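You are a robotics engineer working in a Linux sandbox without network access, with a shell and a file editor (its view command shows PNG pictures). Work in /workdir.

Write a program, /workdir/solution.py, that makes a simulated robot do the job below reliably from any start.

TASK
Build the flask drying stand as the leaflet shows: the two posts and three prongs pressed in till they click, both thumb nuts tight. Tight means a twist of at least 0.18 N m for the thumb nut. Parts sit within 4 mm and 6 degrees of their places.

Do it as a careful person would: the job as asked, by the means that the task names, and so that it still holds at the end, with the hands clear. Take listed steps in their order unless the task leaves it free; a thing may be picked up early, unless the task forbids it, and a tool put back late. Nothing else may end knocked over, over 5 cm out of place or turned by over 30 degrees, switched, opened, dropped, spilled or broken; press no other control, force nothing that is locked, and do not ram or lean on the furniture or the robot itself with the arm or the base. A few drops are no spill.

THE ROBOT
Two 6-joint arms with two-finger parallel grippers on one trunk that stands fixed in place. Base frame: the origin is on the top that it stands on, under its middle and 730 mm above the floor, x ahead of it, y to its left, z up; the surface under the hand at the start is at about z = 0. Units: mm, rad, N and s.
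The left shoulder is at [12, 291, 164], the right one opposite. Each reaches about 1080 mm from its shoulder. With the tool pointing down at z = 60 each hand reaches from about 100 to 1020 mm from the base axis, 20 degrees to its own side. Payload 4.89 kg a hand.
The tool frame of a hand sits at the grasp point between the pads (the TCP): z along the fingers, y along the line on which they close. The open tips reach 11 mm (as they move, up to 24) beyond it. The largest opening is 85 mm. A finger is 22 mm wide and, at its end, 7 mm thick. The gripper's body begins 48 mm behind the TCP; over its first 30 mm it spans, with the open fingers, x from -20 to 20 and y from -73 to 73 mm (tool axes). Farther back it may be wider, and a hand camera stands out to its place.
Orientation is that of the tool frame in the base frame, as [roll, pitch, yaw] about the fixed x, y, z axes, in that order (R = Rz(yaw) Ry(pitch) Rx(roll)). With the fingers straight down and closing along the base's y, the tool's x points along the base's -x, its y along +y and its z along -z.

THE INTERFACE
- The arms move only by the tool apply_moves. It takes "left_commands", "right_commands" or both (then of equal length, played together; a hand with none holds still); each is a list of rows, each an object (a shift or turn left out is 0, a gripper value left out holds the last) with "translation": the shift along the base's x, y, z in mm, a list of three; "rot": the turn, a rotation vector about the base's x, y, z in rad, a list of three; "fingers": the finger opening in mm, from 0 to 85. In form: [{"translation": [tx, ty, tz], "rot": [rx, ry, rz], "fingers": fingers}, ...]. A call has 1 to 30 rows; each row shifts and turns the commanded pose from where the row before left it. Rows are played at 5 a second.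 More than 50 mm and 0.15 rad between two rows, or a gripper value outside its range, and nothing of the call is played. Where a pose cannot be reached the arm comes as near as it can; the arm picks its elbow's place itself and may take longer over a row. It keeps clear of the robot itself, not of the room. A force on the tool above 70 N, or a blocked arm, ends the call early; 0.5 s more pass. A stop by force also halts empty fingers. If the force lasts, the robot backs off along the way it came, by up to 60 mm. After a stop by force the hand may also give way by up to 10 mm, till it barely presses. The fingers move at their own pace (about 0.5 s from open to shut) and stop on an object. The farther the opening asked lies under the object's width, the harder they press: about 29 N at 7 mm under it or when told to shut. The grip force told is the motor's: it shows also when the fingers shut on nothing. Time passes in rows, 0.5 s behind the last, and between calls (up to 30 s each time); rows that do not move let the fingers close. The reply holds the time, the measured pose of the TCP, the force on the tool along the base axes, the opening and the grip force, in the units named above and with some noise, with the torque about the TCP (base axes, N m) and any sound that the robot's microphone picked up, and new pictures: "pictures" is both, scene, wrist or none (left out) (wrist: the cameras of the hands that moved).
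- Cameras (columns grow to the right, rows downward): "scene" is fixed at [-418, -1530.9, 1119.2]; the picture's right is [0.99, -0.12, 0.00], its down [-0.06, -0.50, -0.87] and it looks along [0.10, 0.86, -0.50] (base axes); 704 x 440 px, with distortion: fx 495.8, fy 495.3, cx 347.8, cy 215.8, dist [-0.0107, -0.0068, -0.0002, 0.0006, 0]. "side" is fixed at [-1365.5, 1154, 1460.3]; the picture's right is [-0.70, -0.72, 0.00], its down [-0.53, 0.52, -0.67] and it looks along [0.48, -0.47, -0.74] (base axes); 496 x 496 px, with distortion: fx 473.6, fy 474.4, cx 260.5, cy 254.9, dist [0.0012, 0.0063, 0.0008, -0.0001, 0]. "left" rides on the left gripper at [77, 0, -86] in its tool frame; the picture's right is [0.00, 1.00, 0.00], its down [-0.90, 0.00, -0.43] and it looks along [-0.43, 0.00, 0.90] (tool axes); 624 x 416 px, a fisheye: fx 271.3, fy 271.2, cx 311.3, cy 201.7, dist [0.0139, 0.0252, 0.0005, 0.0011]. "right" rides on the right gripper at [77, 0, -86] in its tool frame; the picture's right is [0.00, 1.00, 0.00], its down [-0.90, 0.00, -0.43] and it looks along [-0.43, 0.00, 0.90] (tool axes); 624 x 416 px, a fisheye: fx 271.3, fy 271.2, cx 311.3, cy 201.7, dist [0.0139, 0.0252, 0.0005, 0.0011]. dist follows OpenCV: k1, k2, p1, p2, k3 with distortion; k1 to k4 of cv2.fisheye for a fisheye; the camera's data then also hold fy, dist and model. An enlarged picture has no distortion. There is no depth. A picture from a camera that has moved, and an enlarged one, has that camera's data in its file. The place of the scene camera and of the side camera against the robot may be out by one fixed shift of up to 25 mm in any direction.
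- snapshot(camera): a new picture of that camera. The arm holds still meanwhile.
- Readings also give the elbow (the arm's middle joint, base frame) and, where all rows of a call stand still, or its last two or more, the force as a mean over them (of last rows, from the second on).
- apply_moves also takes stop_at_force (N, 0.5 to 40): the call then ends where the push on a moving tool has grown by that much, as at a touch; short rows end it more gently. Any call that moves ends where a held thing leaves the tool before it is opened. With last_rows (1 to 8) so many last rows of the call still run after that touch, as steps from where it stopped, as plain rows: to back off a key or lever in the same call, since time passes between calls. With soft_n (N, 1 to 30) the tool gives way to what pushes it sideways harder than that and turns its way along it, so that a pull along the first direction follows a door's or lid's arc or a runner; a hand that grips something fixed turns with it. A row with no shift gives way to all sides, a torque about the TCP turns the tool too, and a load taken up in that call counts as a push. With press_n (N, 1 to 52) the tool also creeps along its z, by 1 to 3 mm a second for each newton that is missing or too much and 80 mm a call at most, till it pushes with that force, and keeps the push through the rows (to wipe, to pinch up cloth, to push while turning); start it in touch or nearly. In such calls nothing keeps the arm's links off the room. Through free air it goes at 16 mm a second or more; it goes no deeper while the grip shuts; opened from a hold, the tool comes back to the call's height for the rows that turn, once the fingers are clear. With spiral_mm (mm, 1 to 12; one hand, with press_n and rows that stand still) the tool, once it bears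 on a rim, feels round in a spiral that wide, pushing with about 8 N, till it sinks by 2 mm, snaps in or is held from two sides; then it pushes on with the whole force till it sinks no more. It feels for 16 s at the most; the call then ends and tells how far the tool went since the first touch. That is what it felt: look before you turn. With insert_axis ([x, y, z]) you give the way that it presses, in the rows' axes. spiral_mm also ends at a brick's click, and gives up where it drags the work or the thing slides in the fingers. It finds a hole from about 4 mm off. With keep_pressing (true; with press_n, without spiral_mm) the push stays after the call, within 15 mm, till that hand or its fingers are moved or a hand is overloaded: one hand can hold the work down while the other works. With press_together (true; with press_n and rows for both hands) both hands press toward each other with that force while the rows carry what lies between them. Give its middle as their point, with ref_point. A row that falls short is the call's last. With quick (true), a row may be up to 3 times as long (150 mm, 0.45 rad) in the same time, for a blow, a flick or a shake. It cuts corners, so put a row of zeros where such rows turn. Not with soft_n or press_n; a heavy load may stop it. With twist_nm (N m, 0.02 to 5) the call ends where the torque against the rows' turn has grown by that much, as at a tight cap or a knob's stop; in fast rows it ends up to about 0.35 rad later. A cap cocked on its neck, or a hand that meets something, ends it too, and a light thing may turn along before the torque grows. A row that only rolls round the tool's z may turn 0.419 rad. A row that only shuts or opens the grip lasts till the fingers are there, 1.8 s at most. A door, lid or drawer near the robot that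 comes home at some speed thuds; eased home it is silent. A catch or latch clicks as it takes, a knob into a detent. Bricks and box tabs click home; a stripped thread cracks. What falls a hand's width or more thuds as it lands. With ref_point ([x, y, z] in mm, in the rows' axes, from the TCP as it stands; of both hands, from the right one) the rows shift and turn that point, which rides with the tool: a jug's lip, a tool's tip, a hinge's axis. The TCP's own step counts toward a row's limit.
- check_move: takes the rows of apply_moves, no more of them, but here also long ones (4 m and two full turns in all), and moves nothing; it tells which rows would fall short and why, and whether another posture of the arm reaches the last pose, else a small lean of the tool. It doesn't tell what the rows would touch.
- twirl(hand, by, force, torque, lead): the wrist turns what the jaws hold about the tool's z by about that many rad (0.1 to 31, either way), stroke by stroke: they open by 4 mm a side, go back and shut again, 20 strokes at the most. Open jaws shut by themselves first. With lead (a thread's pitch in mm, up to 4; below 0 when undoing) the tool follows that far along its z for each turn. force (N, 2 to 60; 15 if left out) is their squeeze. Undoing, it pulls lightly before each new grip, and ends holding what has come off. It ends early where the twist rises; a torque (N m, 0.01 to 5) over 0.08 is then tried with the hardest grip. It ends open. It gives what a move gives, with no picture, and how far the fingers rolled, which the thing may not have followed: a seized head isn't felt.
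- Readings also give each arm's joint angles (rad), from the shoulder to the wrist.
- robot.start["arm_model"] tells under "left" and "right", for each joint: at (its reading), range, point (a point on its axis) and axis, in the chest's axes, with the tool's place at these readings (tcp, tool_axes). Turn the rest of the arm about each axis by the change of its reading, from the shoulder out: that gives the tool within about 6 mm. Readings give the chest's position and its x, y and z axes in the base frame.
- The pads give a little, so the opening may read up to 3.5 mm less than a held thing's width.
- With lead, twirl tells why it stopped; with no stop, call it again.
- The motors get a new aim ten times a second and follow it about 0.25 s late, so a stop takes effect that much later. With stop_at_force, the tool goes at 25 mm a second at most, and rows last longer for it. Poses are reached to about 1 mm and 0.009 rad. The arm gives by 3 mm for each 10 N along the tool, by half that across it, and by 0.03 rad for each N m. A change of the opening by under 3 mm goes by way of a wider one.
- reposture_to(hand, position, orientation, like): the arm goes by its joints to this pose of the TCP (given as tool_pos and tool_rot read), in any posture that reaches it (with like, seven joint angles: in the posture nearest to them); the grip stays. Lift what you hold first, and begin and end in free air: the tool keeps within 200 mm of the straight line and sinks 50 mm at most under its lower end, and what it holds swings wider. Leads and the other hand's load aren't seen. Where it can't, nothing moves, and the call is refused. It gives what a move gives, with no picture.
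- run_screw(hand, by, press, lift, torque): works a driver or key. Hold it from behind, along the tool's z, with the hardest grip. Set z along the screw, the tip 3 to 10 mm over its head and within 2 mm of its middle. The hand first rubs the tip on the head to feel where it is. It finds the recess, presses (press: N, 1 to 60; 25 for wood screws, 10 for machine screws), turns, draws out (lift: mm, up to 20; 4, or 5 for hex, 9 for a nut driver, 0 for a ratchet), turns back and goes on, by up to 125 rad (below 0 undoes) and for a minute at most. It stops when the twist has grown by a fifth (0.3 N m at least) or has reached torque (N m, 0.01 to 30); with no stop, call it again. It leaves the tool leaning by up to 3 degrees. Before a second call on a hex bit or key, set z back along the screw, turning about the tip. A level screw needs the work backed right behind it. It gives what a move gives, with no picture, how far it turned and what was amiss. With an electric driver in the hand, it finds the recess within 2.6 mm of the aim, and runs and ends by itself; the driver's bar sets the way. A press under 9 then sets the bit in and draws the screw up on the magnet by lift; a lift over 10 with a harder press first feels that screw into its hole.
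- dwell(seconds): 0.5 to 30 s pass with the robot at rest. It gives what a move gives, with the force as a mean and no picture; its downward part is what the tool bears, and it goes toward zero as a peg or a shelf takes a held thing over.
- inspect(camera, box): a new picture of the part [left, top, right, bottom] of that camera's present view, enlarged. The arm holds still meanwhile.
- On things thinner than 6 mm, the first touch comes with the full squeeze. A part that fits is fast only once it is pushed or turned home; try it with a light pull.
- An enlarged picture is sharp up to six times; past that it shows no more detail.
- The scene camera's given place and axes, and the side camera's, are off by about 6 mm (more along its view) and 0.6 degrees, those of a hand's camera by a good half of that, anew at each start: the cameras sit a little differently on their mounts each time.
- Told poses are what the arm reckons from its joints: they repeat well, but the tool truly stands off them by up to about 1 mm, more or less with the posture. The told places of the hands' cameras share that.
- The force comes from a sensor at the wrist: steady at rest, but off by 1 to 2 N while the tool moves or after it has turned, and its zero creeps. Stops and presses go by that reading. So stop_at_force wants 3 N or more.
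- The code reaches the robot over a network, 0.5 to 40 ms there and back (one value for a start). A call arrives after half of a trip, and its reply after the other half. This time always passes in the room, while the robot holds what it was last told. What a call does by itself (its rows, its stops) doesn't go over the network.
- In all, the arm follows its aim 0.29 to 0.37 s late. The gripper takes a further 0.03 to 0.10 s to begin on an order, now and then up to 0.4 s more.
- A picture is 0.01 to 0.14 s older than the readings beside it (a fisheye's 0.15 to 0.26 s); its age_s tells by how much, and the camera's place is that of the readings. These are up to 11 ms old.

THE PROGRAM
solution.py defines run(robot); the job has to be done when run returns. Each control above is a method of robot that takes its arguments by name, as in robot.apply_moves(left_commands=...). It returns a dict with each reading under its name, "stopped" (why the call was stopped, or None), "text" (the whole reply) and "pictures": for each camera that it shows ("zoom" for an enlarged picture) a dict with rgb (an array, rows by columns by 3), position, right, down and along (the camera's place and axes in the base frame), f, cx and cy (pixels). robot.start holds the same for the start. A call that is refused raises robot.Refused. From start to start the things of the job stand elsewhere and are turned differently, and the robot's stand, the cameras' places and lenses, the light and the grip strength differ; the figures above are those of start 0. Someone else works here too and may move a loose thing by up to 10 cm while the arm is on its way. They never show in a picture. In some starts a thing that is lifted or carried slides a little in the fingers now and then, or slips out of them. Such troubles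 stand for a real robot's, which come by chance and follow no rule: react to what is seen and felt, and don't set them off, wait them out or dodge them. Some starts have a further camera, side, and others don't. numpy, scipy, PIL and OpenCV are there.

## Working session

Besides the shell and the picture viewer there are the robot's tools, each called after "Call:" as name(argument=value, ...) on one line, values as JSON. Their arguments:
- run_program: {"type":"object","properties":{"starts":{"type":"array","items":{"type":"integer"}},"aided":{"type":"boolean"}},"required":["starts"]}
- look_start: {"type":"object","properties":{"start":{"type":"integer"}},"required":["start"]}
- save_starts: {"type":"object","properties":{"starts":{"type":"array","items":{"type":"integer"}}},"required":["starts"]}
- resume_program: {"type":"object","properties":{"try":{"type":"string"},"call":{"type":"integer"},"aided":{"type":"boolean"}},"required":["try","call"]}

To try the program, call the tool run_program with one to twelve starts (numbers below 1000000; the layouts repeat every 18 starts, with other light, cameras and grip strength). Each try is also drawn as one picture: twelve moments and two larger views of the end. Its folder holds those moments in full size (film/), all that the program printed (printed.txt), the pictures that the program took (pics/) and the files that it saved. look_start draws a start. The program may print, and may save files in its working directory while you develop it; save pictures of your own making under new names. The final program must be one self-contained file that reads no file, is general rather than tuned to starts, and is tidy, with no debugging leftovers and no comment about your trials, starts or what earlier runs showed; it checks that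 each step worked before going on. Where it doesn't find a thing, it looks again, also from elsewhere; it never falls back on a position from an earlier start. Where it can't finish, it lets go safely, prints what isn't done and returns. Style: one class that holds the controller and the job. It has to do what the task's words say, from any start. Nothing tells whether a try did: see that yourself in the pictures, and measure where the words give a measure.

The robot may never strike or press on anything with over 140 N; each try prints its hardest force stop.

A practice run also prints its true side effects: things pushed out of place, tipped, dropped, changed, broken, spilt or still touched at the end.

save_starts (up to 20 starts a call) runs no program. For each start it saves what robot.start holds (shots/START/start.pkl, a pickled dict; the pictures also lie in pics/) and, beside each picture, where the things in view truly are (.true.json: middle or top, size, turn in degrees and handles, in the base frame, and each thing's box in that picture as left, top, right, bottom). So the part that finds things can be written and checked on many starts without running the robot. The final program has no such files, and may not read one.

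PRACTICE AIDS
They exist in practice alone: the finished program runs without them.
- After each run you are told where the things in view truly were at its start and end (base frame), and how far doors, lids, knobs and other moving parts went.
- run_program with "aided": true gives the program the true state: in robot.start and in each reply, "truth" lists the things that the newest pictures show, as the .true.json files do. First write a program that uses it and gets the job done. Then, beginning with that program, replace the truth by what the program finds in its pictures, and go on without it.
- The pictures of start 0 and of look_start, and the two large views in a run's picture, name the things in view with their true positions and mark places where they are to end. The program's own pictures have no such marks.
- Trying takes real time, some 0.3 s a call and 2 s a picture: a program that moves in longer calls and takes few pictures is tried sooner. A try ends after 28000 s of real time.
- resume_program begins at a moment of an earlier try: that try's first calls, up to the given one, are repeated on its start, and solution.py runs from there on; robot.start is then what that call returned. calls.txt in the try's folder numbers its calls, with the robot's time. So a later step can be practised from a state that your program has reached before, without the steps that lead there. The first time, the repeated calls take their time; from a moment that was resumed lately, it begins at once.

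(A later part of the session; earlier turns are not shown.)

```bash
cd /workdir && cat src/b_vision.py src/c_motion.py
```

```text
# ---------------------------------------------------------------- pictures

def camera_pose(view, error=None):
    """The camera's true pose: the told one, mended by its mount error (mm and mrad, tool axes)."""
    error = view.error if error is None else error
    axes = view.tool[:3, :3]
    pose = turn(*(axes @ error[3:] / 1000)) @ view.told
    pose[:3, 3] = view.told[:3, 3] + axes @ error[:3]
    return pose


def lens_radius(view, angle):
    k1, k2, k3, k4 = view.lens
    square = angle * angle
    return angle * (1 + square * (k1 + square * (k2 + square * (k3 + square * k4))))


def project(view, points, camera=None):
    """Pixels (column, row) of points in the base frame."""
    camera = camera_pose(view) if camera is None else camera
    local = (points - camera[:3, 3]) @ camera[:3, :3]
    if view.lens is None:
        scale = 1 / np.maximum(local[..., 2], 1e-3)
    else:
        radius = np.hypot(local[..., 0], local[..., 1]) + 1e-9
        scale = lens_radius(view, np.arctan2(radius, local[..., 2])) / radius
    return local[..., :2] * scale[..., None] * view.focal + view.centre


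def rays_of(view, pixels):
    """Unit directions, in the base frame, in which a fisheye picture's pixels look."""
    flat = (pixels - view.centre) / view.focal
    angles = np.linspace(0, 1.5, 200)
    angle = np.interp(length(flat), lens_radius(view, angles), angles)[..., None]
    return np.concatenate([unit(flat) * np.sin(angle), np.cos(angle)], axis=-1) @ camera_pose(view)[:3, :3].T


def in_picture(view, pixels, border=2.0):
    height, width = view.size
    inside = ((pixels >= border) & (pixels <= np.array([width, height]) - 1 - border)).all(axis=-1)
    return inside if view.lens is None else inside & (length(pixels - view.centre) < 305)


def distance_to_hit(origin, rays, pose, blocks):
    """How far each ray goes till it meets one of a thing's blocks, taken as boxes; inf if never."""
    reach, result = span(blocks), np.full(len(rays), np.inf)
    towards = pose[:3, 3] - origin
    near = np.flatnonzero(rays @ towards > np.sqrt(max(towards @ towards - reach ** 2, 0)) - 1e9 * (length(towards) < reach))
    start, step = -towards @ pose[:3, :3], 1 / (rays[near] @ pose[:3, :3] + 1e-12)
    for x, y, low, high, half_x, half_y, _ in blocks:
        first = ([x - half_x, y - half_y, low] - start) * step
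        second = ([x + half_x, y + half_y, high] - start) * step
        enter, leave = np.minimum(first, second).max(axis=1), np.maximum(first, second).min(axis=1)
        result[near] = np.where((enter < leave) & (enter > 0), np.minimum(result[near], enter), result[near])
    return result


def free_sight(view, rays, occluders):
    """How far one sees along each ray; nothing counts as seen in front of the hand's own fingers."""
    origin = camera_pose(view)[:3, 3]
    towards = view.spheres[:, :3] - origin
    along = rays @ towards.T
    touch = np.sqrt(np.maximum(length(towards) ** 2 - view.spheres[:, 3] ** 2, 1.0))
    depth = np.where(along > touch, along - view.spheres[:, 3], np.inf).min(axis=1)
    for pose, blocks in occluders:
        depth = np.minimum(depth, distance_to_hit(origin, rays, pose, blocks))
    return np.where(np.isfinite(distance_to_hit(origin, rays, view.tool, view.fingers)), 0.0, depth)


def finger_blocks(gap):
    """The outline of the gripper as its camera sees it, in the tool frame."""
    tip, half = finger_reach(gap), gap / 2
    blocks = [block(0, 0, -105, -46, 22, 48)]
    for side in (-1, 1):
        blocks += [block(0, side * (half + 4), tip - 40, tip + 1, 12, 5),
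                   block(0, side * (half + 10), tip - 44, tip - 12, 12, 6),
                   block(0, side * (half + 17), tip - 75, tip - 36, 17, 20),
                   block(0, side * (42 + 0.2 * gap), -90, tip - 56, 21, 30)]
    return blocks


def in_sight(view, points, occluders):
    towards = points - camera_pose(view)[:3, 3]
    return in_picture(view, project(view, points)) & (free_sight(view, unit(towards), occluders) > length(towards) - 0.3)


WOOD = np.array([1.246, 1.0, 0.712], np.float32)


def table_colour(rgb):
    """The colour of the table's wood in a picture, or None if too little of it shows."""
    pixels = rgb[::3, ::3].reshape(-1, 3).astype(np.float32) + 8
    red, green, blue = pixels.T
    wood = pixels[(red > 1.12 * green) & (green > 1.2 * blue) & (red > 60)]
    return np.median(wood, axis=0) if len(wood) > 0.04 * len(pixels) else None


def ramp(values, low, high):
    return np.clip((values - low) / (high - low), 0, 1)


def colour_maps(image):
    """For each colour name, how much each pixel of a balanced picture is of it."""
    red, green, blue = np.log(image).transpose(2, 0, 1)
    light = (red + green + blue) / 3
    maps = {'green': ramp(green - np.maximum(red, blue), 0.06, 0.18),
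            'blue': ramp(blue - np.maximum(red, green), 0.1, 0.28)}
    plain, warm = (1 - maps['green']) * (1 - maps['blue']), ramp(red - blue, 0.18, 0.36)
    maps['wood'] = plain * warm * ramp(light, -1.2, -0.8)
    maps['steel'] = plain * (1 - warm)
    maps['pale'] = maps['steel'] * ramp(light, -0.7, -0.35)
    maps['dark'] = plain * ramp(-light, 0.5, 0.85)
    maps.update({'not ' + name: 1 - maps[name] for name in ('green', 'blue', 'dark')})
    maps['deep'] = np.max([maps['green'], maps['blue'], maps['dark']], axis=0)
    return maps


def depth_map(view, occluders):
    """How far one sees at every third pixel."""
    height, width = view.size
    pixels = np.stack(np.meshgrid(np.arange(0, width + 3, 3.0), np.arange(0, height + 3, 3.0)), axis=-1)
    return free_sight(view, rays_of(view, pixels).reshape(-1, 3), occluders).reshape(pixels.shape[:2]).astype(np.float32)


def match(views, depths, probes, area, yaws, cell):
    """Lays probes on the table in all these places and yaws; gives the best few as (score, pose)."""
    reach = int(max(length(spots[:, :2]).max() for _, spots in probes) / cell) + 2
    xs, ys = (np.arange(low, high + cell, cell) for low, high in (area[:2], area[2:]))
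    wide = [np.arange(-reach, len(axis) + reach) * cell + axis[0] for axis in (xs, ys)]
    levels, layers = {}, {}

    def sighting(view, depth, level):
        plane = np.stack(np.broadcast_arrays(wide[0][:, None], wide[1], level), axis=-1)
        pixels = project(view, plane).astype(np.float32)
        limit = cv2.remap(depth, pixels / 3, None, cv2.INTER_NEAREST)
        return view, pixels, in_picture(view, pixels) & (limit > length(plane - camera_pose(view)[:3, 3]) - 3)

    def layer(colour, level):
        """The colour at this height as the real part, whether it is in sight as the imaginary part."""
        if level not in levels:
            levels[level] = [sighting(view, depth, level) for view, depth in zip(views, depths)]
        if (colour, level) not in layers:
            layers[colour, level] = sum((cv2.remap(view.colours[colour], pixels, None, cv2.INTER_LINEAR) + 1j) * seen
                                        for view, pixels, seen in levels[level]) / len(views)
        return layers[colour, level]

    scores = np.zeros((len(yaws), len(xs), len(ys)), np.float32)
    for score, yaw in zip(scores, yaws):
        shares, sight = [], 0.0
        for colour, spots in probes:
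            total = np.zeros(score.shape, np.complex64)
            for x, y, z in carry(turn(z=yaw), spots):
                i, j = reach + round(x / cell), reach + round(y / cell)
                total += layer(colour, round(z / cell) * cell)[i:i + len(xs), j:j + len(ys)]
            shares.append((total.real + 0.25) / (total.imag + 0.5))
            sight = sight + total.imag / len(spots) / len(probes)
        score[:] = (np.mean(shares, axis=0) + np.min(shares, axis=0)) / 2 * ramp(sight, 0.3, 0.65)
    found = []
    for _ in range(3):
        k, i, j = np.unravel_index(scores.argmax(), scores.shape)
        best, near = scores[k, i, j], int(15 / cell)
        rows, columns = slice(max(0, i - near), i + near + 1), slice(max(0, j - near), j + near + 1)
        turned = (np.asarray(yaws) - yaws[k] + np.pi) % (2 * np.pi) - np.pi
        weights = np.maximum(scores[:, rows, columns] - best + 0.06, 0) * (abs(turned) < 0.25)[:, None, None]
        weights /= weights.sum()
        x, y = weights.sum(axis=(0, 2)) @ xs[rows], weights.sum(axis=(0, 1)) @ ys[columns]
        found.append((float(best), shift(x, y) @ turn(z=yaws[k] + weights.sum(axis=(1, 2)) @ turned)))
        scores[:, rows, columns] = 0
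    return found


CUES = {
    'dark': lambda r, g, b: -(r + g + b) / 3,
    'white': lambda r, g, b: b,
    'gap in white': lambda r, g, b: -b,
    'green': lambda r, g, b: 2.4 * (g - r) / (r + g + b + 0.4),
    'gap in green': lambda r, g, b: 2 * (r - g),
    'blue': lambda r, g, b: 1.8 * (b - r) / (r + g + b + 0.4),
    'cool': lambda r, g, b: 2.4 * (b - r) / (r + g + b + 0.4),
}
RESTING = [8, 8, 0.6, 0.003, 0.003, 0.08]
ROUGH = [8, 8, 8, 0.008, 0.008, 0.08]
HELD = [1.5, 0.3, 3, 0.004, 0.04, 0.004]
STEP_FILTER = np.arange(-4, 5) * np.exp(-np.arange(-4, 5) ** 2 / 8.0)
STEP_FILTER = (STEP_FILTER / STEP_FILTER[5:].sum()).astype(np.float32)[None]


def outline_samples(view, corners):
    """Points along the outline of a convex body as the camera sees it, and the way on from each."""
    camera = camera_pose(view)
    towards = unit(corners - camera[:3, 3])
    ahead = unit(towards.mean(axis=0))
    side = unit(np.cross(ahead, camera[:3, 1]))
    flat = towards @ np.c_[side, np.cross(ahead, side)] / np.maximum(towards @ ahead, 0.05)[:, None]
    order = cv2.convexHull((1000 * flat).astype(np.float32), returnPoints=False)[:, 0]
    first, second = corners[order], corners[np.roll(order, -1)]
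    walked = np.r_[0, np.cumsum(length(towards[np.roll(order, -1)] - towards[order]))]
    count = int(np.clip(walked[-1] * view.focal[0] / 3, 8, 120))
    at = (np.arange(count) + 0.5) * walked[-1] / count
    index = np.searchsorted(walked, at) - 1
    share = (at - walked[index]) / (walked[index + 1] - walked[index])
    return first[index] + share[:, None] * (second - first)[index], unit(second - first)[index]


def measure_edges(view, edges, pose, occluders, radius):
    """Looks across each outline, this many mm each way, for the step that its cue names; end faces only from their front."""
    parts = [outline_samples(view, carry(pose, corners)) for corners, _ in edges]
    group = np.repeat(np.arange(len(edges)), [len(spots) for spots, _ in parts])
    spots, ways = (np.vstack(column) for column in zip(*parts))
    share = 1 / np.bincount(group)[group]
    eye = carry(inverse(pose), camera_pose(view)[:3, 3])
    shown = np.array([np.ptp(corners[:, 2]) > 0 or unit(eye - corners.mean(axis=0))[2] * np.sign(corners[0, 2] - 1) > 0.1
                      for corners, _ in edges])
    seen = shown[group] & in_sight(view, spots, occluders)
    if not seen.any():
        return None
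    spots, ways, group, share = spots[seen], ways[seen], group[seen], share[seen]
    pixels = project(view, spots)
    tangent = unit(project(view, spots + 0.2 * ways) - pixels)
    normal = tangent[:, ::-1] * [1, -1]
    middles = np.array([carry(pose, corners).mean(axis=0) for corners, _ in edges])[group]
    normal *= np.sign(((pixels - project(view, spots + 0.02 * (middles - spots))) * normal).sum(axis=1))[:, None]
    scale = view.focal[0] / length(spots - camera_pose(view)[:3, 3])
    window = np.maximum(radius * scale, 1.6)
    pace = np.maximum(0.5, np.maximum(window / 18, scale / 12))
    offsets = pace[:, None] * np.arange(-24, 25)
    across = pixels[:, None] + offsets[..., None] * normal[:, None]
    profile = sum(cv2.remap(view.image, (across + side * (pace[:, None] * tangent)[:, None]).astype(np.float32), None,
                            cv2.INTER_LINEAR, borderMode=cv2.BORDER_REPLICATE) for side in (-2, 0, 2)) / 3
    steps = np.zeros(offsets.shape, np.float32)
    for index in np.unique(group):
        colours, cue = profile[group == index], edges[index][1]
        if cue is None:
            steps[group == index] = length(cv2.filter2D(colours, -1, STEP_FILTER)) / 1.2
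        else:
            steps[group == index] = -cv2.filter2D(CUES[cue](*colours.transpose(2, 0, 1)), -1, STEP_FILTER)
    liking = np.where(abs(offsets) <= window[:, None], 1 - 0.4 * (offsets / window[:, None]) ** 2, 0)
    peaks = (steps >= np.roll(steps, 1, axis=1)) & (steps >= np.roll(steps, -1, axis=1))
    best, each = np.clip((steps * liking * peaks).argmax(axis=1), 1, 47), np.arange(len(spots))
    before, strength, after = (steps[each, best + step] for step in (-1, 0, 1))
    offset = offsets[each, best] + pace * np.clip((after - before) / (4 * strength - 2 * (before + after) + 1e-6), -1, 1)
    found = (strength > 0.07) & (abs(offset) <= window + 0.5)
    return SimpleNamespace(view=view, spots=carry(inverse(pose), spots), normal=normal, scale=scale, found=found,
                           target=pixels + offset[:, None] * normal, share=share / len(edges), group=group,
                           weight=found * ramp(strength, 0.04, 0.25))


def fit_pose(views, edges, guess, spread, occluders, frame=None, radii=(5, 3, 2, 1.2, 0.8, 0.8), mount=None):
    """Shifts and turns a thing till its outlines lie on the edges in the views.

    spread: how far it may be from the guess along and about the axes of frame (mm, rad).
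    mount: if given, the camera's mount error is fitted too, starting from this value.
    """
    frame = shift(*guess[:3, 3]) if frame is None else frame
    within = inverse(frame) @ guess
    spread = np.r_[spread, [] if mount is None else [8, 8, 12, 10, 10, 10]]
    state = np.zeros(len(spread))

    def pose_at(state):
        change = state * spread
        return frame @ shift(*change[:3]) @ turn(*change[3:6]) @ within

    def misses(state, found):
        error = None if mount is None else mount + (state * spread)[6:]
        pose = pose_at(state)
        return np.concatenate([((project(one.view, carry(pose, one.spots), camera_pose(one.view, error)) - one.target)
                                * one.normal).sum(axis=1) / one.scale for one in found])

    for radius in radii:
        found = [measure_edges(view, edges, pose_at(state), occluders, radius) for view in views]
        found = [one for one in found if one is not None]
        if not found:
            return SimpleNamespace(pose=guess, quality=0.0, seen=0.0, evidence=0.0, mount=mount)
        scale, weight, share = (np.concatenate([getattr(one, key) for one in found]) for key in ('scale', 'weight', 'share'))
        noise = 0.1 + 0.3 / scale
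        for _ in range(3):
            miss = misses(state, found)
            slopes = np.stack([misses(state + 1e-3 * step, found) - miss for step in np.eye(len(state))], axis=1) / 1e-3
            trust = weight * np.sqrt(share * len(edges)) / noise ** 2 / (1 + (miss / np.maximum(noise, radius / 4)) ** 2) ** 2
            knowledge = (slopes.T * trust) @ slopes + np.eye(len(state))
            state = state - np.linalg.solve(knowledge, (slopes.T * trust) @ miss + state)
        if mount is not None:
            for view in views:
                view.error = mount + (state * spread)[6:]
    good = np.concatenate([one.found for one in found]) & (abs(misses(state, found)) < 0.25 + 2 * noise)
    return SimpleNamespace(pose=pose_at(state), quality=float(share @ good / share.sum()), seen=float(share.sum() / len(views)),
                           evidence=float(share @ (good - 0.4)) * len(edges) / len(views), mount=views[0].error)


class StandBuilder:
    """The controller and the job."""

    def __init__(self, robot):
        self.robot = robot
        self.readings = robot.start
        self.catches = 0
        self.random = np.random.default_rng(0)
        self.things = {name: SimpleNamespace(name=name, kind=KINDS[name.split()[0]], pose=None, carrier=None,
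                                             found=False, done=False) for name in NAMES}
        for name, pose in IN_HOLDER.items():
            self.things[name].pose, self.things[name].carrier, self.things[name].found = pose, 'holder', True
        self.mount_error = {hand: np.zeros(6) for hand in HANDS}
        self.calibrated = set()
        self.table_colour = {}

    # ------------------------------------------------------------ state

    def call(self, control, **arguments):
        """Works a control; keeps the readings, and count of the catches that were heard to snap in or pop out."""
        reply = getattr(self.robot, control)(**arguments)
        if 'left_tool_pos' in reply:
            self.readings = reply
        heard = str(reply.get('heard') or '')
        self.catches += heard.count('snap') - heard.count('pop')
        return reply

    def tool(self, hand):
        pose = shift(*self.readings[hand + '_tool_pos'])
        pose[:3, :3] = Rotation.from_euler('xyz', self.readings[hand + '_tool_rot']).as_matrix()
        return pose

    def joints(self, hand):
        return np.delete(self.readings[hand + '_joint angles'], 2)

    def gap(self, hand):
        return float(np.clip(self.readings[hand + '_finger_gap'], 0, 85))

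    def pose_of(self, thing):
        """A thing's pose in the base frame; thing.pose counts from its carrier, a hand or another thing."""
        if thing.carrier is None:
            return thing.pose
        if thing.carrier in HANDS:
            return self.tool(thing.carrier) @ thing.pose
        return self.pose_of(self.things[thing.carrier]) @ thing.pose

    def put(self, thing, pose, carrier=None):
        """Notes that a thing is at this pose of the base frame and rides on that carrier."""
        thing.carrier, thing.pose, thing.found = carrier, np.eye(4), True
        thing.pose = inverse(self.pose_of(thing)) @ pose

    def lose(self, thing):
        """Notes that a thing has to be looked for again, first on the table under its last place."""
        pose = self.pose_of(thing)
        self.put(thing, shift(z=-carry(pose, thing.kind.corners)[:, 2].min()) @ pose)
        thing.found = thing.done = False

    def held_by(self, hand):
        return next((thing for thing in self.things.values() if thing.carrier == hand), None)

    def standing(self):
        """The known things that are in no hand."""
        return [thing for thing in self.things.values() if self.known(thing) and thing.carrier not in HANDS]

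    def robot_spheres(self, hand, joints=None):
        """Middles and radii of the spheres that cover an arm and its hand."""
        poses, arm = forward(hand, self.joints(hand) if joints is None else joints)
        spheres = hand_spheres(self.gap(hand))
        return np.vstack([arm[0], carry(poses[0], spheres[:, :3])]), np.r_[ARM_RADII, spheres[:, 3]]

    # ------------------------------------------------------------ room to move

    def load_of(self, hand):
        thing = self.held_by(hand)
        return None if thing is None else spheres_of(thing.kind, thing.pose)

    def rooms(self, hand, joints, gap, load=None, handled=None, floor=0.0, other=None):
        """The room left beyond the safety margins (below 0: too close); a row for each hazard, a column for each posture.

        The first row is that of the shoulder's housing, which no posture but the swing can mend.
        load: spheres of a held thing in the tool frame. handled: name of the thing that is taken or let go.
        floor: least height of hand and load. other: the other arm's joints; without them only its pedestal counts.
        """
        joints = np.atleast_2d(joints)
        if not np.isfinite(joints).all():
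            return np.full((1, len(joints)), -np.inf)
        poses, arm = forward(hand, joints)
        spheres = hand_spheres(gap) if load is None else np.vstack([hand_spheres(gap), load])
        middles = np.concatenate([arm, carry(poses, spheres[:, :3])], axis=1)
        radii = np.r_[ARM_RADII, spheres[:, 3]]
        margins = np.where(radii > 30, 14.0, np.where(radii > 10, 7.0, 1.0))
        margins[:UPPER_PARTS] = 3.0
        others, other_radii = self.robot_spheres(other_hand(hand), other)
        count = PEDESTAL if other is None else None
        gripper = len(ARM_RADII) + 4
        apart = np.where(np.arange(len(radii)) < len(ARM_RADII) + len(hand_spheres(gap)), 28.0, -8.0 if handled else 20.0)
        wide = radii + apart
        rooms = [
            np.full(len(joints), np.inf),
            gaps_between(middles[:, WRIST_PARTS:], wide[WRIST_PARTS:], arm[:, :UPPER_PARTS], radii[:UPPER_PARTS]) + 1,
            gaps_between(middles[:, gripper:], wide[gripper:], arm[:, FOREARM_PARTS], radii[FOREARM_PARTS]) - 2,
            gaps_between(middles, wide, others[:count], other_radii[:count]),
            gaps_between(middles, radii + apart.clip(6, 14), MAST[:, :3], MAST[:, 3]),
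            (middles[:, UPPER_PARTS:, 2] - (radii + margins)[UPPER_PARTS:]).min(axis=1) - floor,
        ]
        low = np.flatnonzero((middles[..., 2] - radii).min(axis=0) < 320)
        low = low[low >= PEDESTAL]
        for pose, blocks, name in self.obstacles():
            chosen = low if name != handled else low[(radii[low] > 14) & (load is None)]
            chosen = chosen[(length(middles[:, chosen] - pose[:3, 3]) - radii[chosen]).min(axis=0) < span(blocks) + 40]
            distance = distance_to_blocks(middles[:, chosen], pose, blocks) - (radii + margins)[chosen]
            rooms[0] = np.minimum(rooms[0], distance[:, chosen < HOUSING].min(axis=1, initial=np.inf))
            rooms.append(distance[:, chosen >= HOUSING].min(axis=1, initial=np.inf) - 8 * (name == 'leaflet'))
        return np.array(rooms)

    def slack(self, hand, poses, handled=None):
        """For each tool pose, the least room that the hand has with its present load and the other arm as it stands."""
        return self.rooms(hand, joints_for(hand, poses), self.gap(hand), self.load_of(hand), handled,
                          other=self.joints(other_hand(hand))).min(axis=0)

    def obstacles(self):
        """Pose, blocks and name of all that is in the way, with stand-ins for tall things not yet found."""
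        found = [(self.pose_of(thing), thing.kind.blocks, thing.name) for thing in self.standing()]
        return found + [(np.eye(4), zone, 'unknown') for name, zone in UNSEEN_ZONES.items()
                        if self.things[name].pose is None]

    def route(self, hand, end, other, tries):
        """Legs of joint angles to a posture, above the low things and past the other arm's posture; or None.

        It gives the other arm and the mast a wide berth if it can, and nothing less room than its two ends do.
        """
        start, gap, load = self.joints(hand), self.gap(hand), self.load_of(hand)

        def room(postures):
            return self.rooms(hand, postures, gap, load, floor=TRAVEL_FLOOR, other=other)

        def leg(first, last):
            return np.linspace(first, last, 2 + int(abs(last - first).max() / 0.035))

        if abs(end - start).max() < 0.03:
            return []
        direct = room(leg(start, end))
        at_ends = direct[:, [0, -1]].min(axis=1, keepdims=True) - 1
        if (direct[:, -1] < np.minimum(-3, direct[:, 0])).any() or direct[0].min() < min(0, at_ends[0, 0]):
            return None
        for berth, attempt in product((30, 0), range(tries // 2)):
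            least = np.minimum(at_ends, berth * np.isin(np.arange(len(direct)), (3, 4))[:, None])
            spread = np.array([0.3, 0.3, 0.4, 0.0, 0.1, 0.8]) * min(1.5, 0.2 + 5 * attempt / tries)
            stops = [start]
            for share in () if attempt == 0 else (self.random.uniform(0.3, 0.7),) if attempt % 2 else (0.1, 0.9):
                change = self.random.normal(size=6) * spread - self.random.uniform(0, 0.4) * np.array([0, 0.4, 0.6, 0, 0, 0])
                change[3] = change[1] + change[2]
                stops.append(np.clip(start + share * (end - start) + change, JOINT_LOW + 0.1, JOINT_HIGH - 0.1))
            stops.append(end)
            legs = [leg(first, last) for first, last in zip(stops, stops[1:])]
            if all((room(postures) >= least).all() for postures in (stops, np.vstack(legs)[::5], *legs)):
                return legs
        return None

    def ways_to(self, hand, postures):
        """Routes for both arms: the idle one clear of all these postures, then the hand to the last; or None."""
        idle = other_hand(hand)
        poses, arm = forward(hand, postures)
        spheres = hand_spheres(85)
        middles, radii = np.concatenate([arm, carry(poses, spheres[:, :3])], axis=1), np.r_[ARM_RADII, spheres[:, 3]]
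        parkings, failures = PARKINGS + [self.joints(idle)], 0
        gaps = [gaps_between(middles, radii, *(part[PEDESTAL:] for part in self.robot_spheres(idle, parked))).min()
                for parked in parkings]
        liking = np.minimum(gaps, 100) - np.arange(len(parkings))
        liking[-1] += 45 * (parkings[-1][0] < -1)
        for index in np.argsort(-liking):
            if failures < 3 and gaps[index] > 28:
                aside = self.route(idle, parkings[index], self.joints(hand), 30)
                legs = None if aside is None else self.route(hand, postures[-1], parkings[index], 200)
                if legs is not None:
                    return SimpleNamespace(routes={idle: aside, hand: legs}, gap=gaps[index])
                failures += aside is not None
        return None

    # ------------------------------------------------------------ moving

    def play(self, hand, poses, rest=0, speed=1.0, **options):
        """Moves the tool through closely spaced poses in few rows; tells why it stopped short, or None."""
        rows, last = [], self.tool(hand)
        for pose, following in zip(poses, list(poses[1:]) + [None]):
            if following is None or (length(following[:3, 3] - last[:3, 3]) > 45 * speed
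                                     or length(rotation_between(last, following)) > 0.14):
                rows.append(row(pose[:3, 3] - last[:3, 3], rotation_between(last, pose)))
                last = pose
        rows += [row()] * rest
        for first in range(0, len(rows), 30):
            stopped = self.call('apply_moves', **{hand + '_commands': rows[first:first + 30]}, **options)['stopped']
            if stopped:
                return stopped
        if length((last - self.tool(hand))[:3, 3]) > 9:
            self.call('dwell', seconds=1.0)
        return 'it fell short' if length((last - self.tool(hand))[:3, 3]) > 9 else None

    def move(self, hand, pose, **options):
        return self.play(hand, straight(self.tool(hand), pose)[1:], **options)

    def set_gap(self, hand, gap):
        self.call('apply_moves', **{hand + '_commands': [{'fingers': float(gap)}] * 2})

    def lowest(self, pose, gap, load=None):
        spheres = hand_spheres(gap) if load is None else np.vstack([hand_spheres(gap), load])
        return (carry(pose, spheres[:, :3])[:, 2] - spheres[:, 3]).min()

    def drawn_back(self, pose, gap, load=None):
        """The pose drawn back along the tool till hand and load are above the low things."""
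        rise = max(0.0, TRAVEL_FLOOR + 12 - self.lowest(pose, gap, load))
        return pose @ shift(z=-rise / max(0.4, -pose[2, 2]))

    def must(self, stopped):
        if stopped:
            raise RuntimeError(f'a move ended early: {stopped}')

    def rise(self, hand):
        """Takes the hand up out of the low things, the way that leaves most room."""
        here, gap, load = self.tool(hand), self.gap(hand), self.load_of(hand)
        missing = TRAVEL_FLOOR + 12 - self.lowest(here, gap, load)
        if missing > 6:
            ends = [self.drawn_back(here, gap, load), shift(z=missing) @ here]
            rooms = [self.slack(hand, straight(here, end)).clip(max=0).mean() for end in ends]
            self.must(self.move(hand, ends[int(rooms[1] > rooms[0])]))

    def follow(self, ways):
        for hand, legs in ways.routes.items():
            for postures in legs:
                self.must(self.play(hand, forward(hand, postures)[0][1:], rest=2 * (postures is legs[-1])))

    def reach(self, hand, postures):
        """Goes to the last of these postures with the other arm clear of them all; tells whether there was a way."""
        self.rise(hand)
        ways = self.ways_to(hand, postures) if np.isfinite(postures).all() else None
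        if ways is not None:
            self.follow(ways)
        return ways is not None
```

```bash
cd /workdir && cat src/d_see.py src/e_find.py src/f_plan.py
```

```text
    # ------------------------------------------------------------ seeing

    def view_from(self, hand, picture):
        told = shift(*picture['position'])
        told[:3, :3] = np.c_[picture['right'], picture['down'], picture['along']]
        fisheye = picture.get('model') == 'fisheye'
        if fisheye:
            colour = table_colour(picture['rgb'])
            self.table_colour[hand] = self.table_colour.get(hand, 140 * WOOD) if colour is None else colour
        image = (cv2.GaussianBlur(picture['rgb'].astype(np.float32), (0, 0), 0.6) + 8) * (WOOD / self.table_colour[hand])
        own, other = (np.column_stack(self.robot_spheres(name)) for name in (hand, other_hand(hand)))
        return SimpleNamespace(
            hand=hand, told=told, tool=self.tool(hand), error=self.mount_error[hand], size=image.shape[:2],
            focal=np.array([picture['f'], picture.get('fy', picture['f'])]), centre=np.array([picture['cx'], picture['cy']]),
            lens=picture['dist'] if fisheye else None, image=image, colours=colour_maps(image) if fisheye else None,
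            spheres=np.vstack([own[:WRIST_PARTS], other, MAST]) + [0, 0, 0, 4], fingers=finger_blocks(self.gap(hand)))

    def snapshot(self, hand):
        return self.view_from(hand, self.call('snapshot', camera=hand)['pictures'][hand])

    def enlarge(self, view, spots):
        """An enlarged picture of these points, or the view itself where that would gain little."""
        pixels = project(view, spots)
        low, high = pixels.min(axis=0), pixels.max(axis=0)
        size = max((high - low).max() + 16, 70)
        if size > 280:
            return view
        corner = np.clip((low + high - size) / 2, 0, np.array(view.size[::-1]) - size)
        box = [int(value) for value in (*corner, *(corner.astype(int) + int(size)))]
        return self.view_from(view.hand, self.call('inspect', camera=view.hand, box=box)['pictures']['zoom'])

    def riders(self, thing):
        return [other for other in self.things.values() if other.carrier == thing.name]

    def occluders(self, *left_out):
        return [(self.pose_of(thing), thing.kind.blocks) for thing in self.things.values()
                if self.known(thing) and thing.found and not any(thing is other for other in left_out)]

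    def known(self, thing):
        return thing.pose is not None and (thing.carrier not in self.things or self.known(self.things[thing.carrier]))

    def look_of(self, thing, pose):
        return thing.kind.looks.get(attitude(pose), thing.kind.looks[UPRIGHT])

    def probes_of(self, thing, pose, view):
        """A thing's probes with those of what rides on it, less those that the riders hide."""
        riders, own, groups = self.riders(thing), self.look_of(thing, pose), {}
        for part in [thing] + riders:
            for index, (colour, spots) in enumerate(own.probes + own.around if part is thing else part.kind.looks[UPRIGHT].probes):
                spots = spots if part is thing else carry(part.pose, spots)
                if riders and self.known(thing):
                    towards = carry(thing.pose, spots) - camera_pose(view)[:3, 3]
                    hits = [distance_to_hit(camera_pose(view)[:3, 3], unit(towards), self.pose_of(rider), rider.kind.blocks)
                            for rider in riders if rider is not part]
                    spots = spots[np.min(hits + [length(towards)], axis=0) >= length(towards)]
                groups.setdefault((part.name.split()[0], index, colour), []).extend(spots)
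        return [(key[2], carry(pose, spots)) for key, spots in groups.items() if len(spots) > 1]

    def edges_of(self, thing, pose):
        """A thing's outlines; the holder, wood on wood, is told by those of its pegs."""
        if thing.carrier in HANDS:
            return thing.kind.held
        return self.look_of(thing, pose).edges or [(carry(rider.pose, corners), cue) for rider in self.riders(thing)
                                                   for corners, cue in rider.kind.looks[UPRIGHT].edges]

    def hiders(self, thing):
        """What can hide a thing's outlines."""
        return self.occluders(thing, *(self.riders(thing) if thing.name == 'holder' else []))

    def candidates(self, thing, views, reach=None, rests=None):
        """Poses at which the views show a thing's colours, with their scores, best first.

        reach: how far from its last place to look. rests: the poses to lay on the table, if not the one that it had.
        """
        shape, area, found = thing.kind, TABLE, []
        if reach is not None:
            x, y, _ = carry(thing.pose, shape.middle)
            area, rests = (x - reach, x + reach, y - reach, y + reach), rests or [shift(-x, -y) @ thing.pose]
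        depths = [depth_map(view, self.occluders(thing, *self.riders(thing))) for view in views]
        for pose in rests or [np.eye(4)]:
            turns = shape.turns if abs(pose[2, 2]) > 0.999 else 1
            yaws = np.arange(0, 2 * np.pi / turns, np.radians(4.5)) if turns <= 4 else [0.0]
            if thing.name == 'leaflet':
                yaws = np.arange(-2.1, -1.0, 0.035)
            close = reach is not None and reach < 30
            if close and turns <= 4:
                yaws = np.arange(-3, 4) * 0.03
            cell = 2.0 if close else 4.0 if length(shape.corners - shape.middle).max() > 140 else 3.0
            found += [(score, place @ pose)
                      for score, place in match(views, depths, self.probes_of(thing, pose, views[0]), area, yaws, cell)]
        return sorted(found, key=lambda one: -one[0])

    # ------------------------------------------------------------ finding

    def fit(self, thing, views, guess, spread=RESTING, **options):
        options.setdefault('frame', heading(thing.kind, guess))
        return fit_pose(views, self.edges_of(thing, guess), guess, spread, self.hiders(thing), **options)

    def outline(self, thing, pose):
        return carry(pose, np.vstack([corners for corners, _ in self.edges_of(thing, pose)]))

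    def share_in_sight(self, thing, view):
        return in_sight(view, self.outline(thing, self.pose_of(thing)), self.hiders(thing)).mean()

    def taken(self, thing, pose):
        """Whether another thing already stands where this one would."""
        middle = carry(pose, [thing.kind.middle])
        return any(distance_to_blocks(middle, self.pose_of(other), other.kind.blocks)[0] < 4 for other in self.standing()
                   if other.found and other is not thing and other.carrier != thing.name
                   and (thing.name, other.name) != ('grid', 'base'))

    def spot(self, thing, view, reach=None):
        """Looks for a thing on the table, within reach of its last place or anywhere; notes it if it shows."""
        best, least = None, 0.62
        for score, guess in self.candidates(thing, [view], reach)[:3]:
            if score < 0.7 or self.taken(thing, guess):
                continue
            if not self.edges_of(thing, guess):
                best = guess
                break
            fit = self.fit(thing, [self.enlarge(view, self.outline(thing, guess))], guess,
                           RESTING if view.hand in self.calibrated else ROUGH, radii=(8, 5, 3, 2, 1.2, 0.8))
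            if view.hand not in self.calibrated:
                fit.pose = shift(*fit.pose[:2, 3]) @ turn(z=np.arctan2(fit.pose[1, 0], fit.pose[0, 0]))
            if fit.seen > 0.4 and fit.quality > least:
                best, least = fit.pose, fit.quality
            if least > 0.85:
                break
        if best is not None:
            self.put(thing, best)
        return best is not None

    def refit(self, thing, view, reach=np.inf):
        """Measures a thing that is within reach of where it is thought to be; tells whether it shows there."""
        pose = self.pose_of(thing)
        fit = self.fit(thing, [self.enlarge(view, self.outline(thing, pose))], pose)
        shows = fit.seen > 0.25 and fit.quality > 0.58 and length((fit.pose - pose)[:3, 3]) < reach
        if shows:
            self.put(thing, fit.pose, thing.carrier)
        return shows

    def track(self, thing, view):
        """Measures a known thing afresh, also if it or its carrier has been moved; tells whether it shows."""
        if thing.carrier is None:
            return self.refit(thing, view) or self.spot(thing, view, 25) or self.spot(thing, view, 130)
        return self.refit(thing, view, 3) or (self.track(self.things[thing.carrier], view) and self.refit(thing, view))

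    def watch(self, view, but):
        """Notes where loose things near the hand have been moved to."""
        for thing in self.standing():
            if (thing.carrier is None and thing.found and thing is not but and self.edges_of(thing, thing.pose)
                    and length(thing.pose[:2, 3] - view.tool[:2, 3]) < 380 and self.share_in_sight(thing, view) > 0.7
                    and self.candidates(thing, [view], 12)[0][0] < 0.65):
                self.spot(thing, view, 130)

    def views_over(self, hand, place, heights, offset=-45):
        """Postures, a turn apart all round, from which the hand's camera looks down on a place; more aslant with more offset."""
        poses = np.array([shift(*place[:2], heights[index % len(heights)]) @ turn(z=index * np.pi / 4) @ DOWN @ shift(x=offset)
                          for index in range(8)])
        postures = [joints for joints in joints_for(hand, poses) if self.rooms(hand, joints, 85).min() > 0]
        return sorted(postures, key=lambda joints: abs(joints[5] - np.copysign(3, self.joints(hand)[5])))

    def tour(self, hand, postures, count):
        """Takes pictures from this many of the postures, evenly spread."""
        for index in np.unique(np.linspace(0, len(postures) - 1, min(count, len(postures))).round()).astype(int):
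            if self.reach(hand, [postures[index]]):
                yield self.snapshot(hand)

    def lookouts(self, things):
        """Hands and postures to look for things from: over their last places first, then over the whole table."""
        hands = sorted(HANDS, key=lambda hand: hand != self.hand_at_work())
        for thing in things:
            if thing.pose is not None:
                views = [(hand, joints) for hand in hands for joints in self.views_over(hand, thing.pose[:3, 3], [330])[::3]]
                yield from views[:3]
        for places, hand in product((LOOKOUTS[:2], LOOKOUTS[2:]), hands):
            for x, y, yaw in places:
                side = MIRROR[hand][1]
                yield hand, joints_for(hand, shift(x, side * y, 430) @ turn(z=side * np.radians(yaw)) @ DOWN)[0]

    def on_seat(self, thing, view):
        """Looks whether a lost part has come to rest on its own seat; notes it if so."""
        last, seat = thing.pose, self.things['base'].pose @ SEATS[thing.name]
        if length((last - seat)[:2, 3]) < 40:
            self.put(thing, seat, 'base')
            if self.refit(thing, view, 4):
                return True
            thing.pose, thing.carrier, thing.found = last, None, False
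        return False

    def loose_fit(self, thing, views, guess):
        """Fits a part that may rest at any height and aslant."""
        return self.fit(thing, views, guess, [8, 8, 8, *self.look_of(thing, guess).sway, 0.12], radii=(8, 5, 3, 2, 1.2, 0.8, 0.8))

    def resting_pose(self, thing, views, zooms):
        """How a fallen part rests near its noted place, by views from several sides; None if it is not there."""
        shape, fits = thing.kind, []
        for way, look in shape.looks.items():
            rests = [rest(shape, way, lean, height) for lean in look.leans for height in (0, 12, 24, 36)]
            for score, guess in self.candidates(thing, views, 45, rests)[:3]:
                pivot = heading(shape, guess)
                guesses = [guess, pivot @ turn(z=np.pi) @ inverse(pivot) @ guess][:1 + (way == LYING)]
                fits += [self.loose_fit(thing, zooms, pose) for pose in guesses if score > 0.55]
        fits = [fit for fit in fits if fit.seen > 0.3 and fit.quality > 0.55 and not self.taken(thing, fit.pose)
                and carry(fit.pose, shape.corners)[:, 2].min() > -5]
        if not fits:
            return None
        best = max(fits, key=lambda fit: fit.evidence)
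        pivot = heading(shape, best.pose)
        flat = shift(z=-pivot[2, 3]) @ pivot @ rest(shape, attitude(best.pose))
        if length(carry(flat, shape.corners) - carry(best.pose, shape.corners)).max() < 5:
            return self.fit(thing, zooms, flat).pose
        return best.pose

    def examine(self, thing, guess):
        """Looks at a place from several sides to learn how a fallen part rests there; tells whether it is there."""
        last, middle, views, zooms = thing.pose, carry(guess, thing.kind.middle), [], []
        box = np.vstack([carry(guess, thing.kind.corners) + step for step in points([-18, 18], [-18, 18], [0, 20])])
        for hand in sorted(HANDS, key=lambda hand: hand != self.hand_at_work()):
            for view in self.tour(hand, self.views_over(hand, middle, [260], 50)[:7], 4) if len(views) < 3 else ():
                views.append(view)
                zooms.append(self.enlarge(view, box))
        thing.pose = guess
        pose, thing.pose = self.resting_pose(thing, views, zooms) if len(views) > 1 else None, last
        if pose is not None:
            self.put(thing, pose)
        return pose is not None

    def glimpse(self, thing, view, ruled_out):
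        """The likeliest pose at which one view shows a fallen part, away from places that are ruled out; or None."""
        shape, fits = thing.kind, []
        rests = [rest(shape, way, lean, height) for way, look in shape.looks.items()
                 for lean in look.leans[:2] for height in (0, PLATE_TOP)]
        for score, guess in self.candidates(thing, [view], rests=rests):
            middle = carry(guess, shape.middle)
            if score > 0.6 and len(fits) < 12 and not self.taken(thing, guess) and all(
                    length(middle - place) > 40 for place in ruled_out):
                fit = self.loose_fit(thing, [view], guess)
                fits.append((score + fit.quality * (fit.seen > 0.3), guess))
        merit, guess = max(fits, key=lambda one: one[0], default=(0, None))
        return guess if merit > 1.25 else None

    def search(self, *things):
        """Looks over the table from one place after another till these things are found; tells whether they are."""
        ruled_out = []
        for hand, joints in self.lookouts([thing for thing in things if not thing.found]):
            if all(thing.found for thing in things):
                break
            if self.reach(hand, [joints]):
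                view = self.snapshot(hand)
                for thing in (thing for thing in things if not thing.found):
                    if thing.pose is None or thing.name not in SEATS:
                        self.spot(thing, view)
                    elif not self.on_seat(thing, view):
                        guess = self.glimpse(thing, view, ruled_out)
                        if guess is not None and not self.examine(thing, guess):
                            ruled_out.append(carry(guess, thing.kind.middle))
        return all(thing.found for thing in things)

    def find(self, thing):
        """Makes sure that there is a place to go to for a thing."""
        if thing.carrier == 'holder' and not self.search(self.things['holder']):
            self.lose(thing)
        if not self.search(thing):
            raise RuntimeError(f'the {thing.name} is nowhere to be seen')

    def calibrate(self, hand):
        """Finds how a hand's camera sits on its mount, from views of the base all round."""
        base, views = self.things['base'], []
        self.find(base)
        for view in self.tour(hand, self.views_over(hand, base.pose[:3, 3], [235, 370]), 5):
            score, pose = self.candidates(base, [view], 130)[0]
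            if score > 0.75:
                views = views if length((pose - base.pose)[:2, 3]) < 20 else []
                views.append(self.enlarge(view, self.outline(base, pose)))
                base.pose = pose
        if len(views) >= 3:
            fit = self.fit(base, views, base.pose, [8, 8, 0.2, 0.002, 0.002, 0.05], mount=np.zeros(6),
                           radii=(12, 10, 8, 5, 3, 2, 1.2, 0.8, 0.8))
            if fit.quality > 0.8:
                self.put(base, fit.pose)
                self.mount_error[hand] = fit.mount
                self.calibrated.add(hand)
                return
        self.lose(base)
        raise RuntimeError(f'the views of the base from the {hand} hand do not agree')

    # ------------------------------------------------------------ planning

    def hand_at_work(self):
        return max(HANDS, key=lambda hand: self.joints(hand)[0])

    def stance(self, hand, thing, contact, grip, hover, aside=np.eye(4)):
        """The way down to a tool pose at which the thing is taken or let go, and its cost; None if there is no room."""
        gap, load = thing.kind.width + OPENING, spheres_of(thing.kind, inverse(grip))
        above = shift(z=hover) @ contact
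        top = self.drawn_back(aside @ above, thing.kind.width, load)
        low, high = joints_for(hand, straight(contact, above, 20)), joints_for(hand, straight(aside @ above, top, 30))
        room = self.rooms(hand, low, gap, handled=thing.name).min()
        if room >= 0:
            room = min(room, self.rooms(hand, high, gap, load, handled=thing.name).min())
        if room < 0:
            return None
        postures = np.vstack([low, high])
        cramped = np.maximum(0, 0.3 - np.minimum(postures - JOINT_LOW, JOINT_HIGH - postures).min(axis=0)).sum()
        return SimpleNamespace(hand=hand, contact=contact, above=above, top=top, postures=postures, grip=grip,
                               cost=4 * np.arccos(np.clip(-contact[2, 2], -1, 1)) + 2 * cramped)

    def way_out(self, thing):
        """The level shift that takes a thing out from under the pedestals' overhang before it is lifted."""
        pose, travel = self.pose_of(thing), np.zeros(3)
        for x, y, radius in PEDESTALS:
            missing = radius - distance_to_blocks(np.array([[x, y, 8.0]]), pose, thing.kind.blocks)[0]
            travel[:2] += 1.4 * max(0.0, missing) * unit(pose[:2, 3] - [x, y])
        return shift(*travel * (thing.carrier is None))

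    def taking(self, hand, thing, grip):
        """The stance for a grip; the hand's bulk is kept on the side of the stand, where the table is known."""
        pose = self.pose_of(thing)
        contact = pose @ grip
        hover = carry(pose, thing.kind.corners)[:, 2].max() + 12 - self.lowest(contact, thing.kind.width)
        stance = self.stance(hand, thing, contact, grip, max(30, hover), self.way_out(thing))
        if stance:
            outward = (pose - self.things['base'].pose)[:2, 3]
            bulk = carry(contact, hand_spheres(thing.kind.width)[:, :3])[:, :2] - pose[:2, 3]
            stance.cost += ramp(length(outward), 250, 400) * max(0, (bulk @ unit(outward)).max() - 30) / 60
        return stance

    def settings(self, hand, thing, grip, seat, roll):
        """The stances to set a thing, so gripped, on its seat, the best first; roll: the wrist's angle before."""
        stances = []
        if thing.kind is KINDS['nut'] and seat[2, 3] > PLATE_TOP and grip[2, 2] > -0.995:
            return []
        for spin in np.arange(thing.kind.turns) * 2 * np.pi / thing.kind.turns:
            stance = self.stance(hand, thing, seat @ turn(z=spin) @ grip, grip, thing.kind.lead_in + 10)
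            if stance:
                camera = carry(inverse(self.things['base'].pose) @ stance.above, [[77, 0, -86]])[0]
                stance.cost += 0.1 * abs(stance.postures[0, 5] - roll) + length(camera[:2]) / 200
                stance.spin = turn(z=spin)
                stances.append(stance)
        return sorted(stances, key=lambda stance: stance.cost)

    def grips(self, thing):
        """Tool poses in the thing's frame with level pads that stay off what it rests on, each with its cost."""
        pose, shape = self.pose_of(thing), thing.kind
        floor = carry(pose, shape.corners)[:, 2].min() + 2.5
        for spot, spin, tilt in product(range(len(shape.spots)), np.arange(shape.turns) * 2 * np.pi / shape.turns, TILTS):
            tool = pose @ shift(*shape.spots[spot]) @ turn(z=spin) @ turn(y=tilt) @ DOWN
            if abs(tool[2, 1]) < 0.1 and tool[2, 2] < -0.45:
                lowest = carry(tool, points([-11, 11], [0], [finger_reach(shape.width)]))[:, 2].min()
                grip = inverse(pose) @ shift(z=max(0, floor - lowest)) @ tool
                yield 0.4 * ((spot + 1) // 2), 4 * abs(tilt) + 4 * np.arccos(min(1, -tool[2, 2])), grip

    def plan(self, thing, seat):
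        """The cheapest stance to take a thing such that it can then be set on its seat, or None."""
        best = None
        for offset, slant, grip in sorted(self.grips(thing), key=lambda one: one[0] + one[1]):
            if best and best.cost < offset + slant:
                break
            for hand in HANDS:
                taking = self.taking(hand, thing, grip)
                if taking is None or (best and best.cost < offset + taking.cost):
                    continue
                for setting in self.settings(hand, thing, grip, seat, taking.postures[0, 5])[:1]:
                    taking.cost += offset + setting.cost + 0.2 * (hand != self.hand_at_work())
                    if best is None or taking.cost < best.cost:
                        taking.ways = self.ways_to(hand, taking.postures)
                        if taking.ways:
                            taking.cost += 2 * (1 - ramp(taking.ways.gap, 28, 90))
                            best = min(best or taking, taking, key=lambda stance: stance.cost)
        return best

    def free_places(self, thing):
        """Places on the table near the stand, within easy reach and clear of other things; the best first."""
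        places = points(np.arange(180, 481, 30.0), np.arange(-330, 331, 30.0), [10])
        room = np.min([distance_to_blocks(places, self.pose_of(other), other.kind.blocks)
                       for other in self.standing() if other is not thing], axis=0)
        for spot, radius in ((SHOULDER, 200), (SHOULDER * MIRROR['left'], 200), (np.zeros(2), 130)):
            room = np.minimum(room, length(places[:, :2] - spot[:2]) - radius)
        room -= length(thing.kind.corners[:, :2]).max()
        order = np.argsort(-np.minimum(room, 70) + 0.02 * length(places[:, :2] - [330, 0]))
        return [shift(*places[index, :2]) for index in order[:24:4] if room[index] > 15]
```

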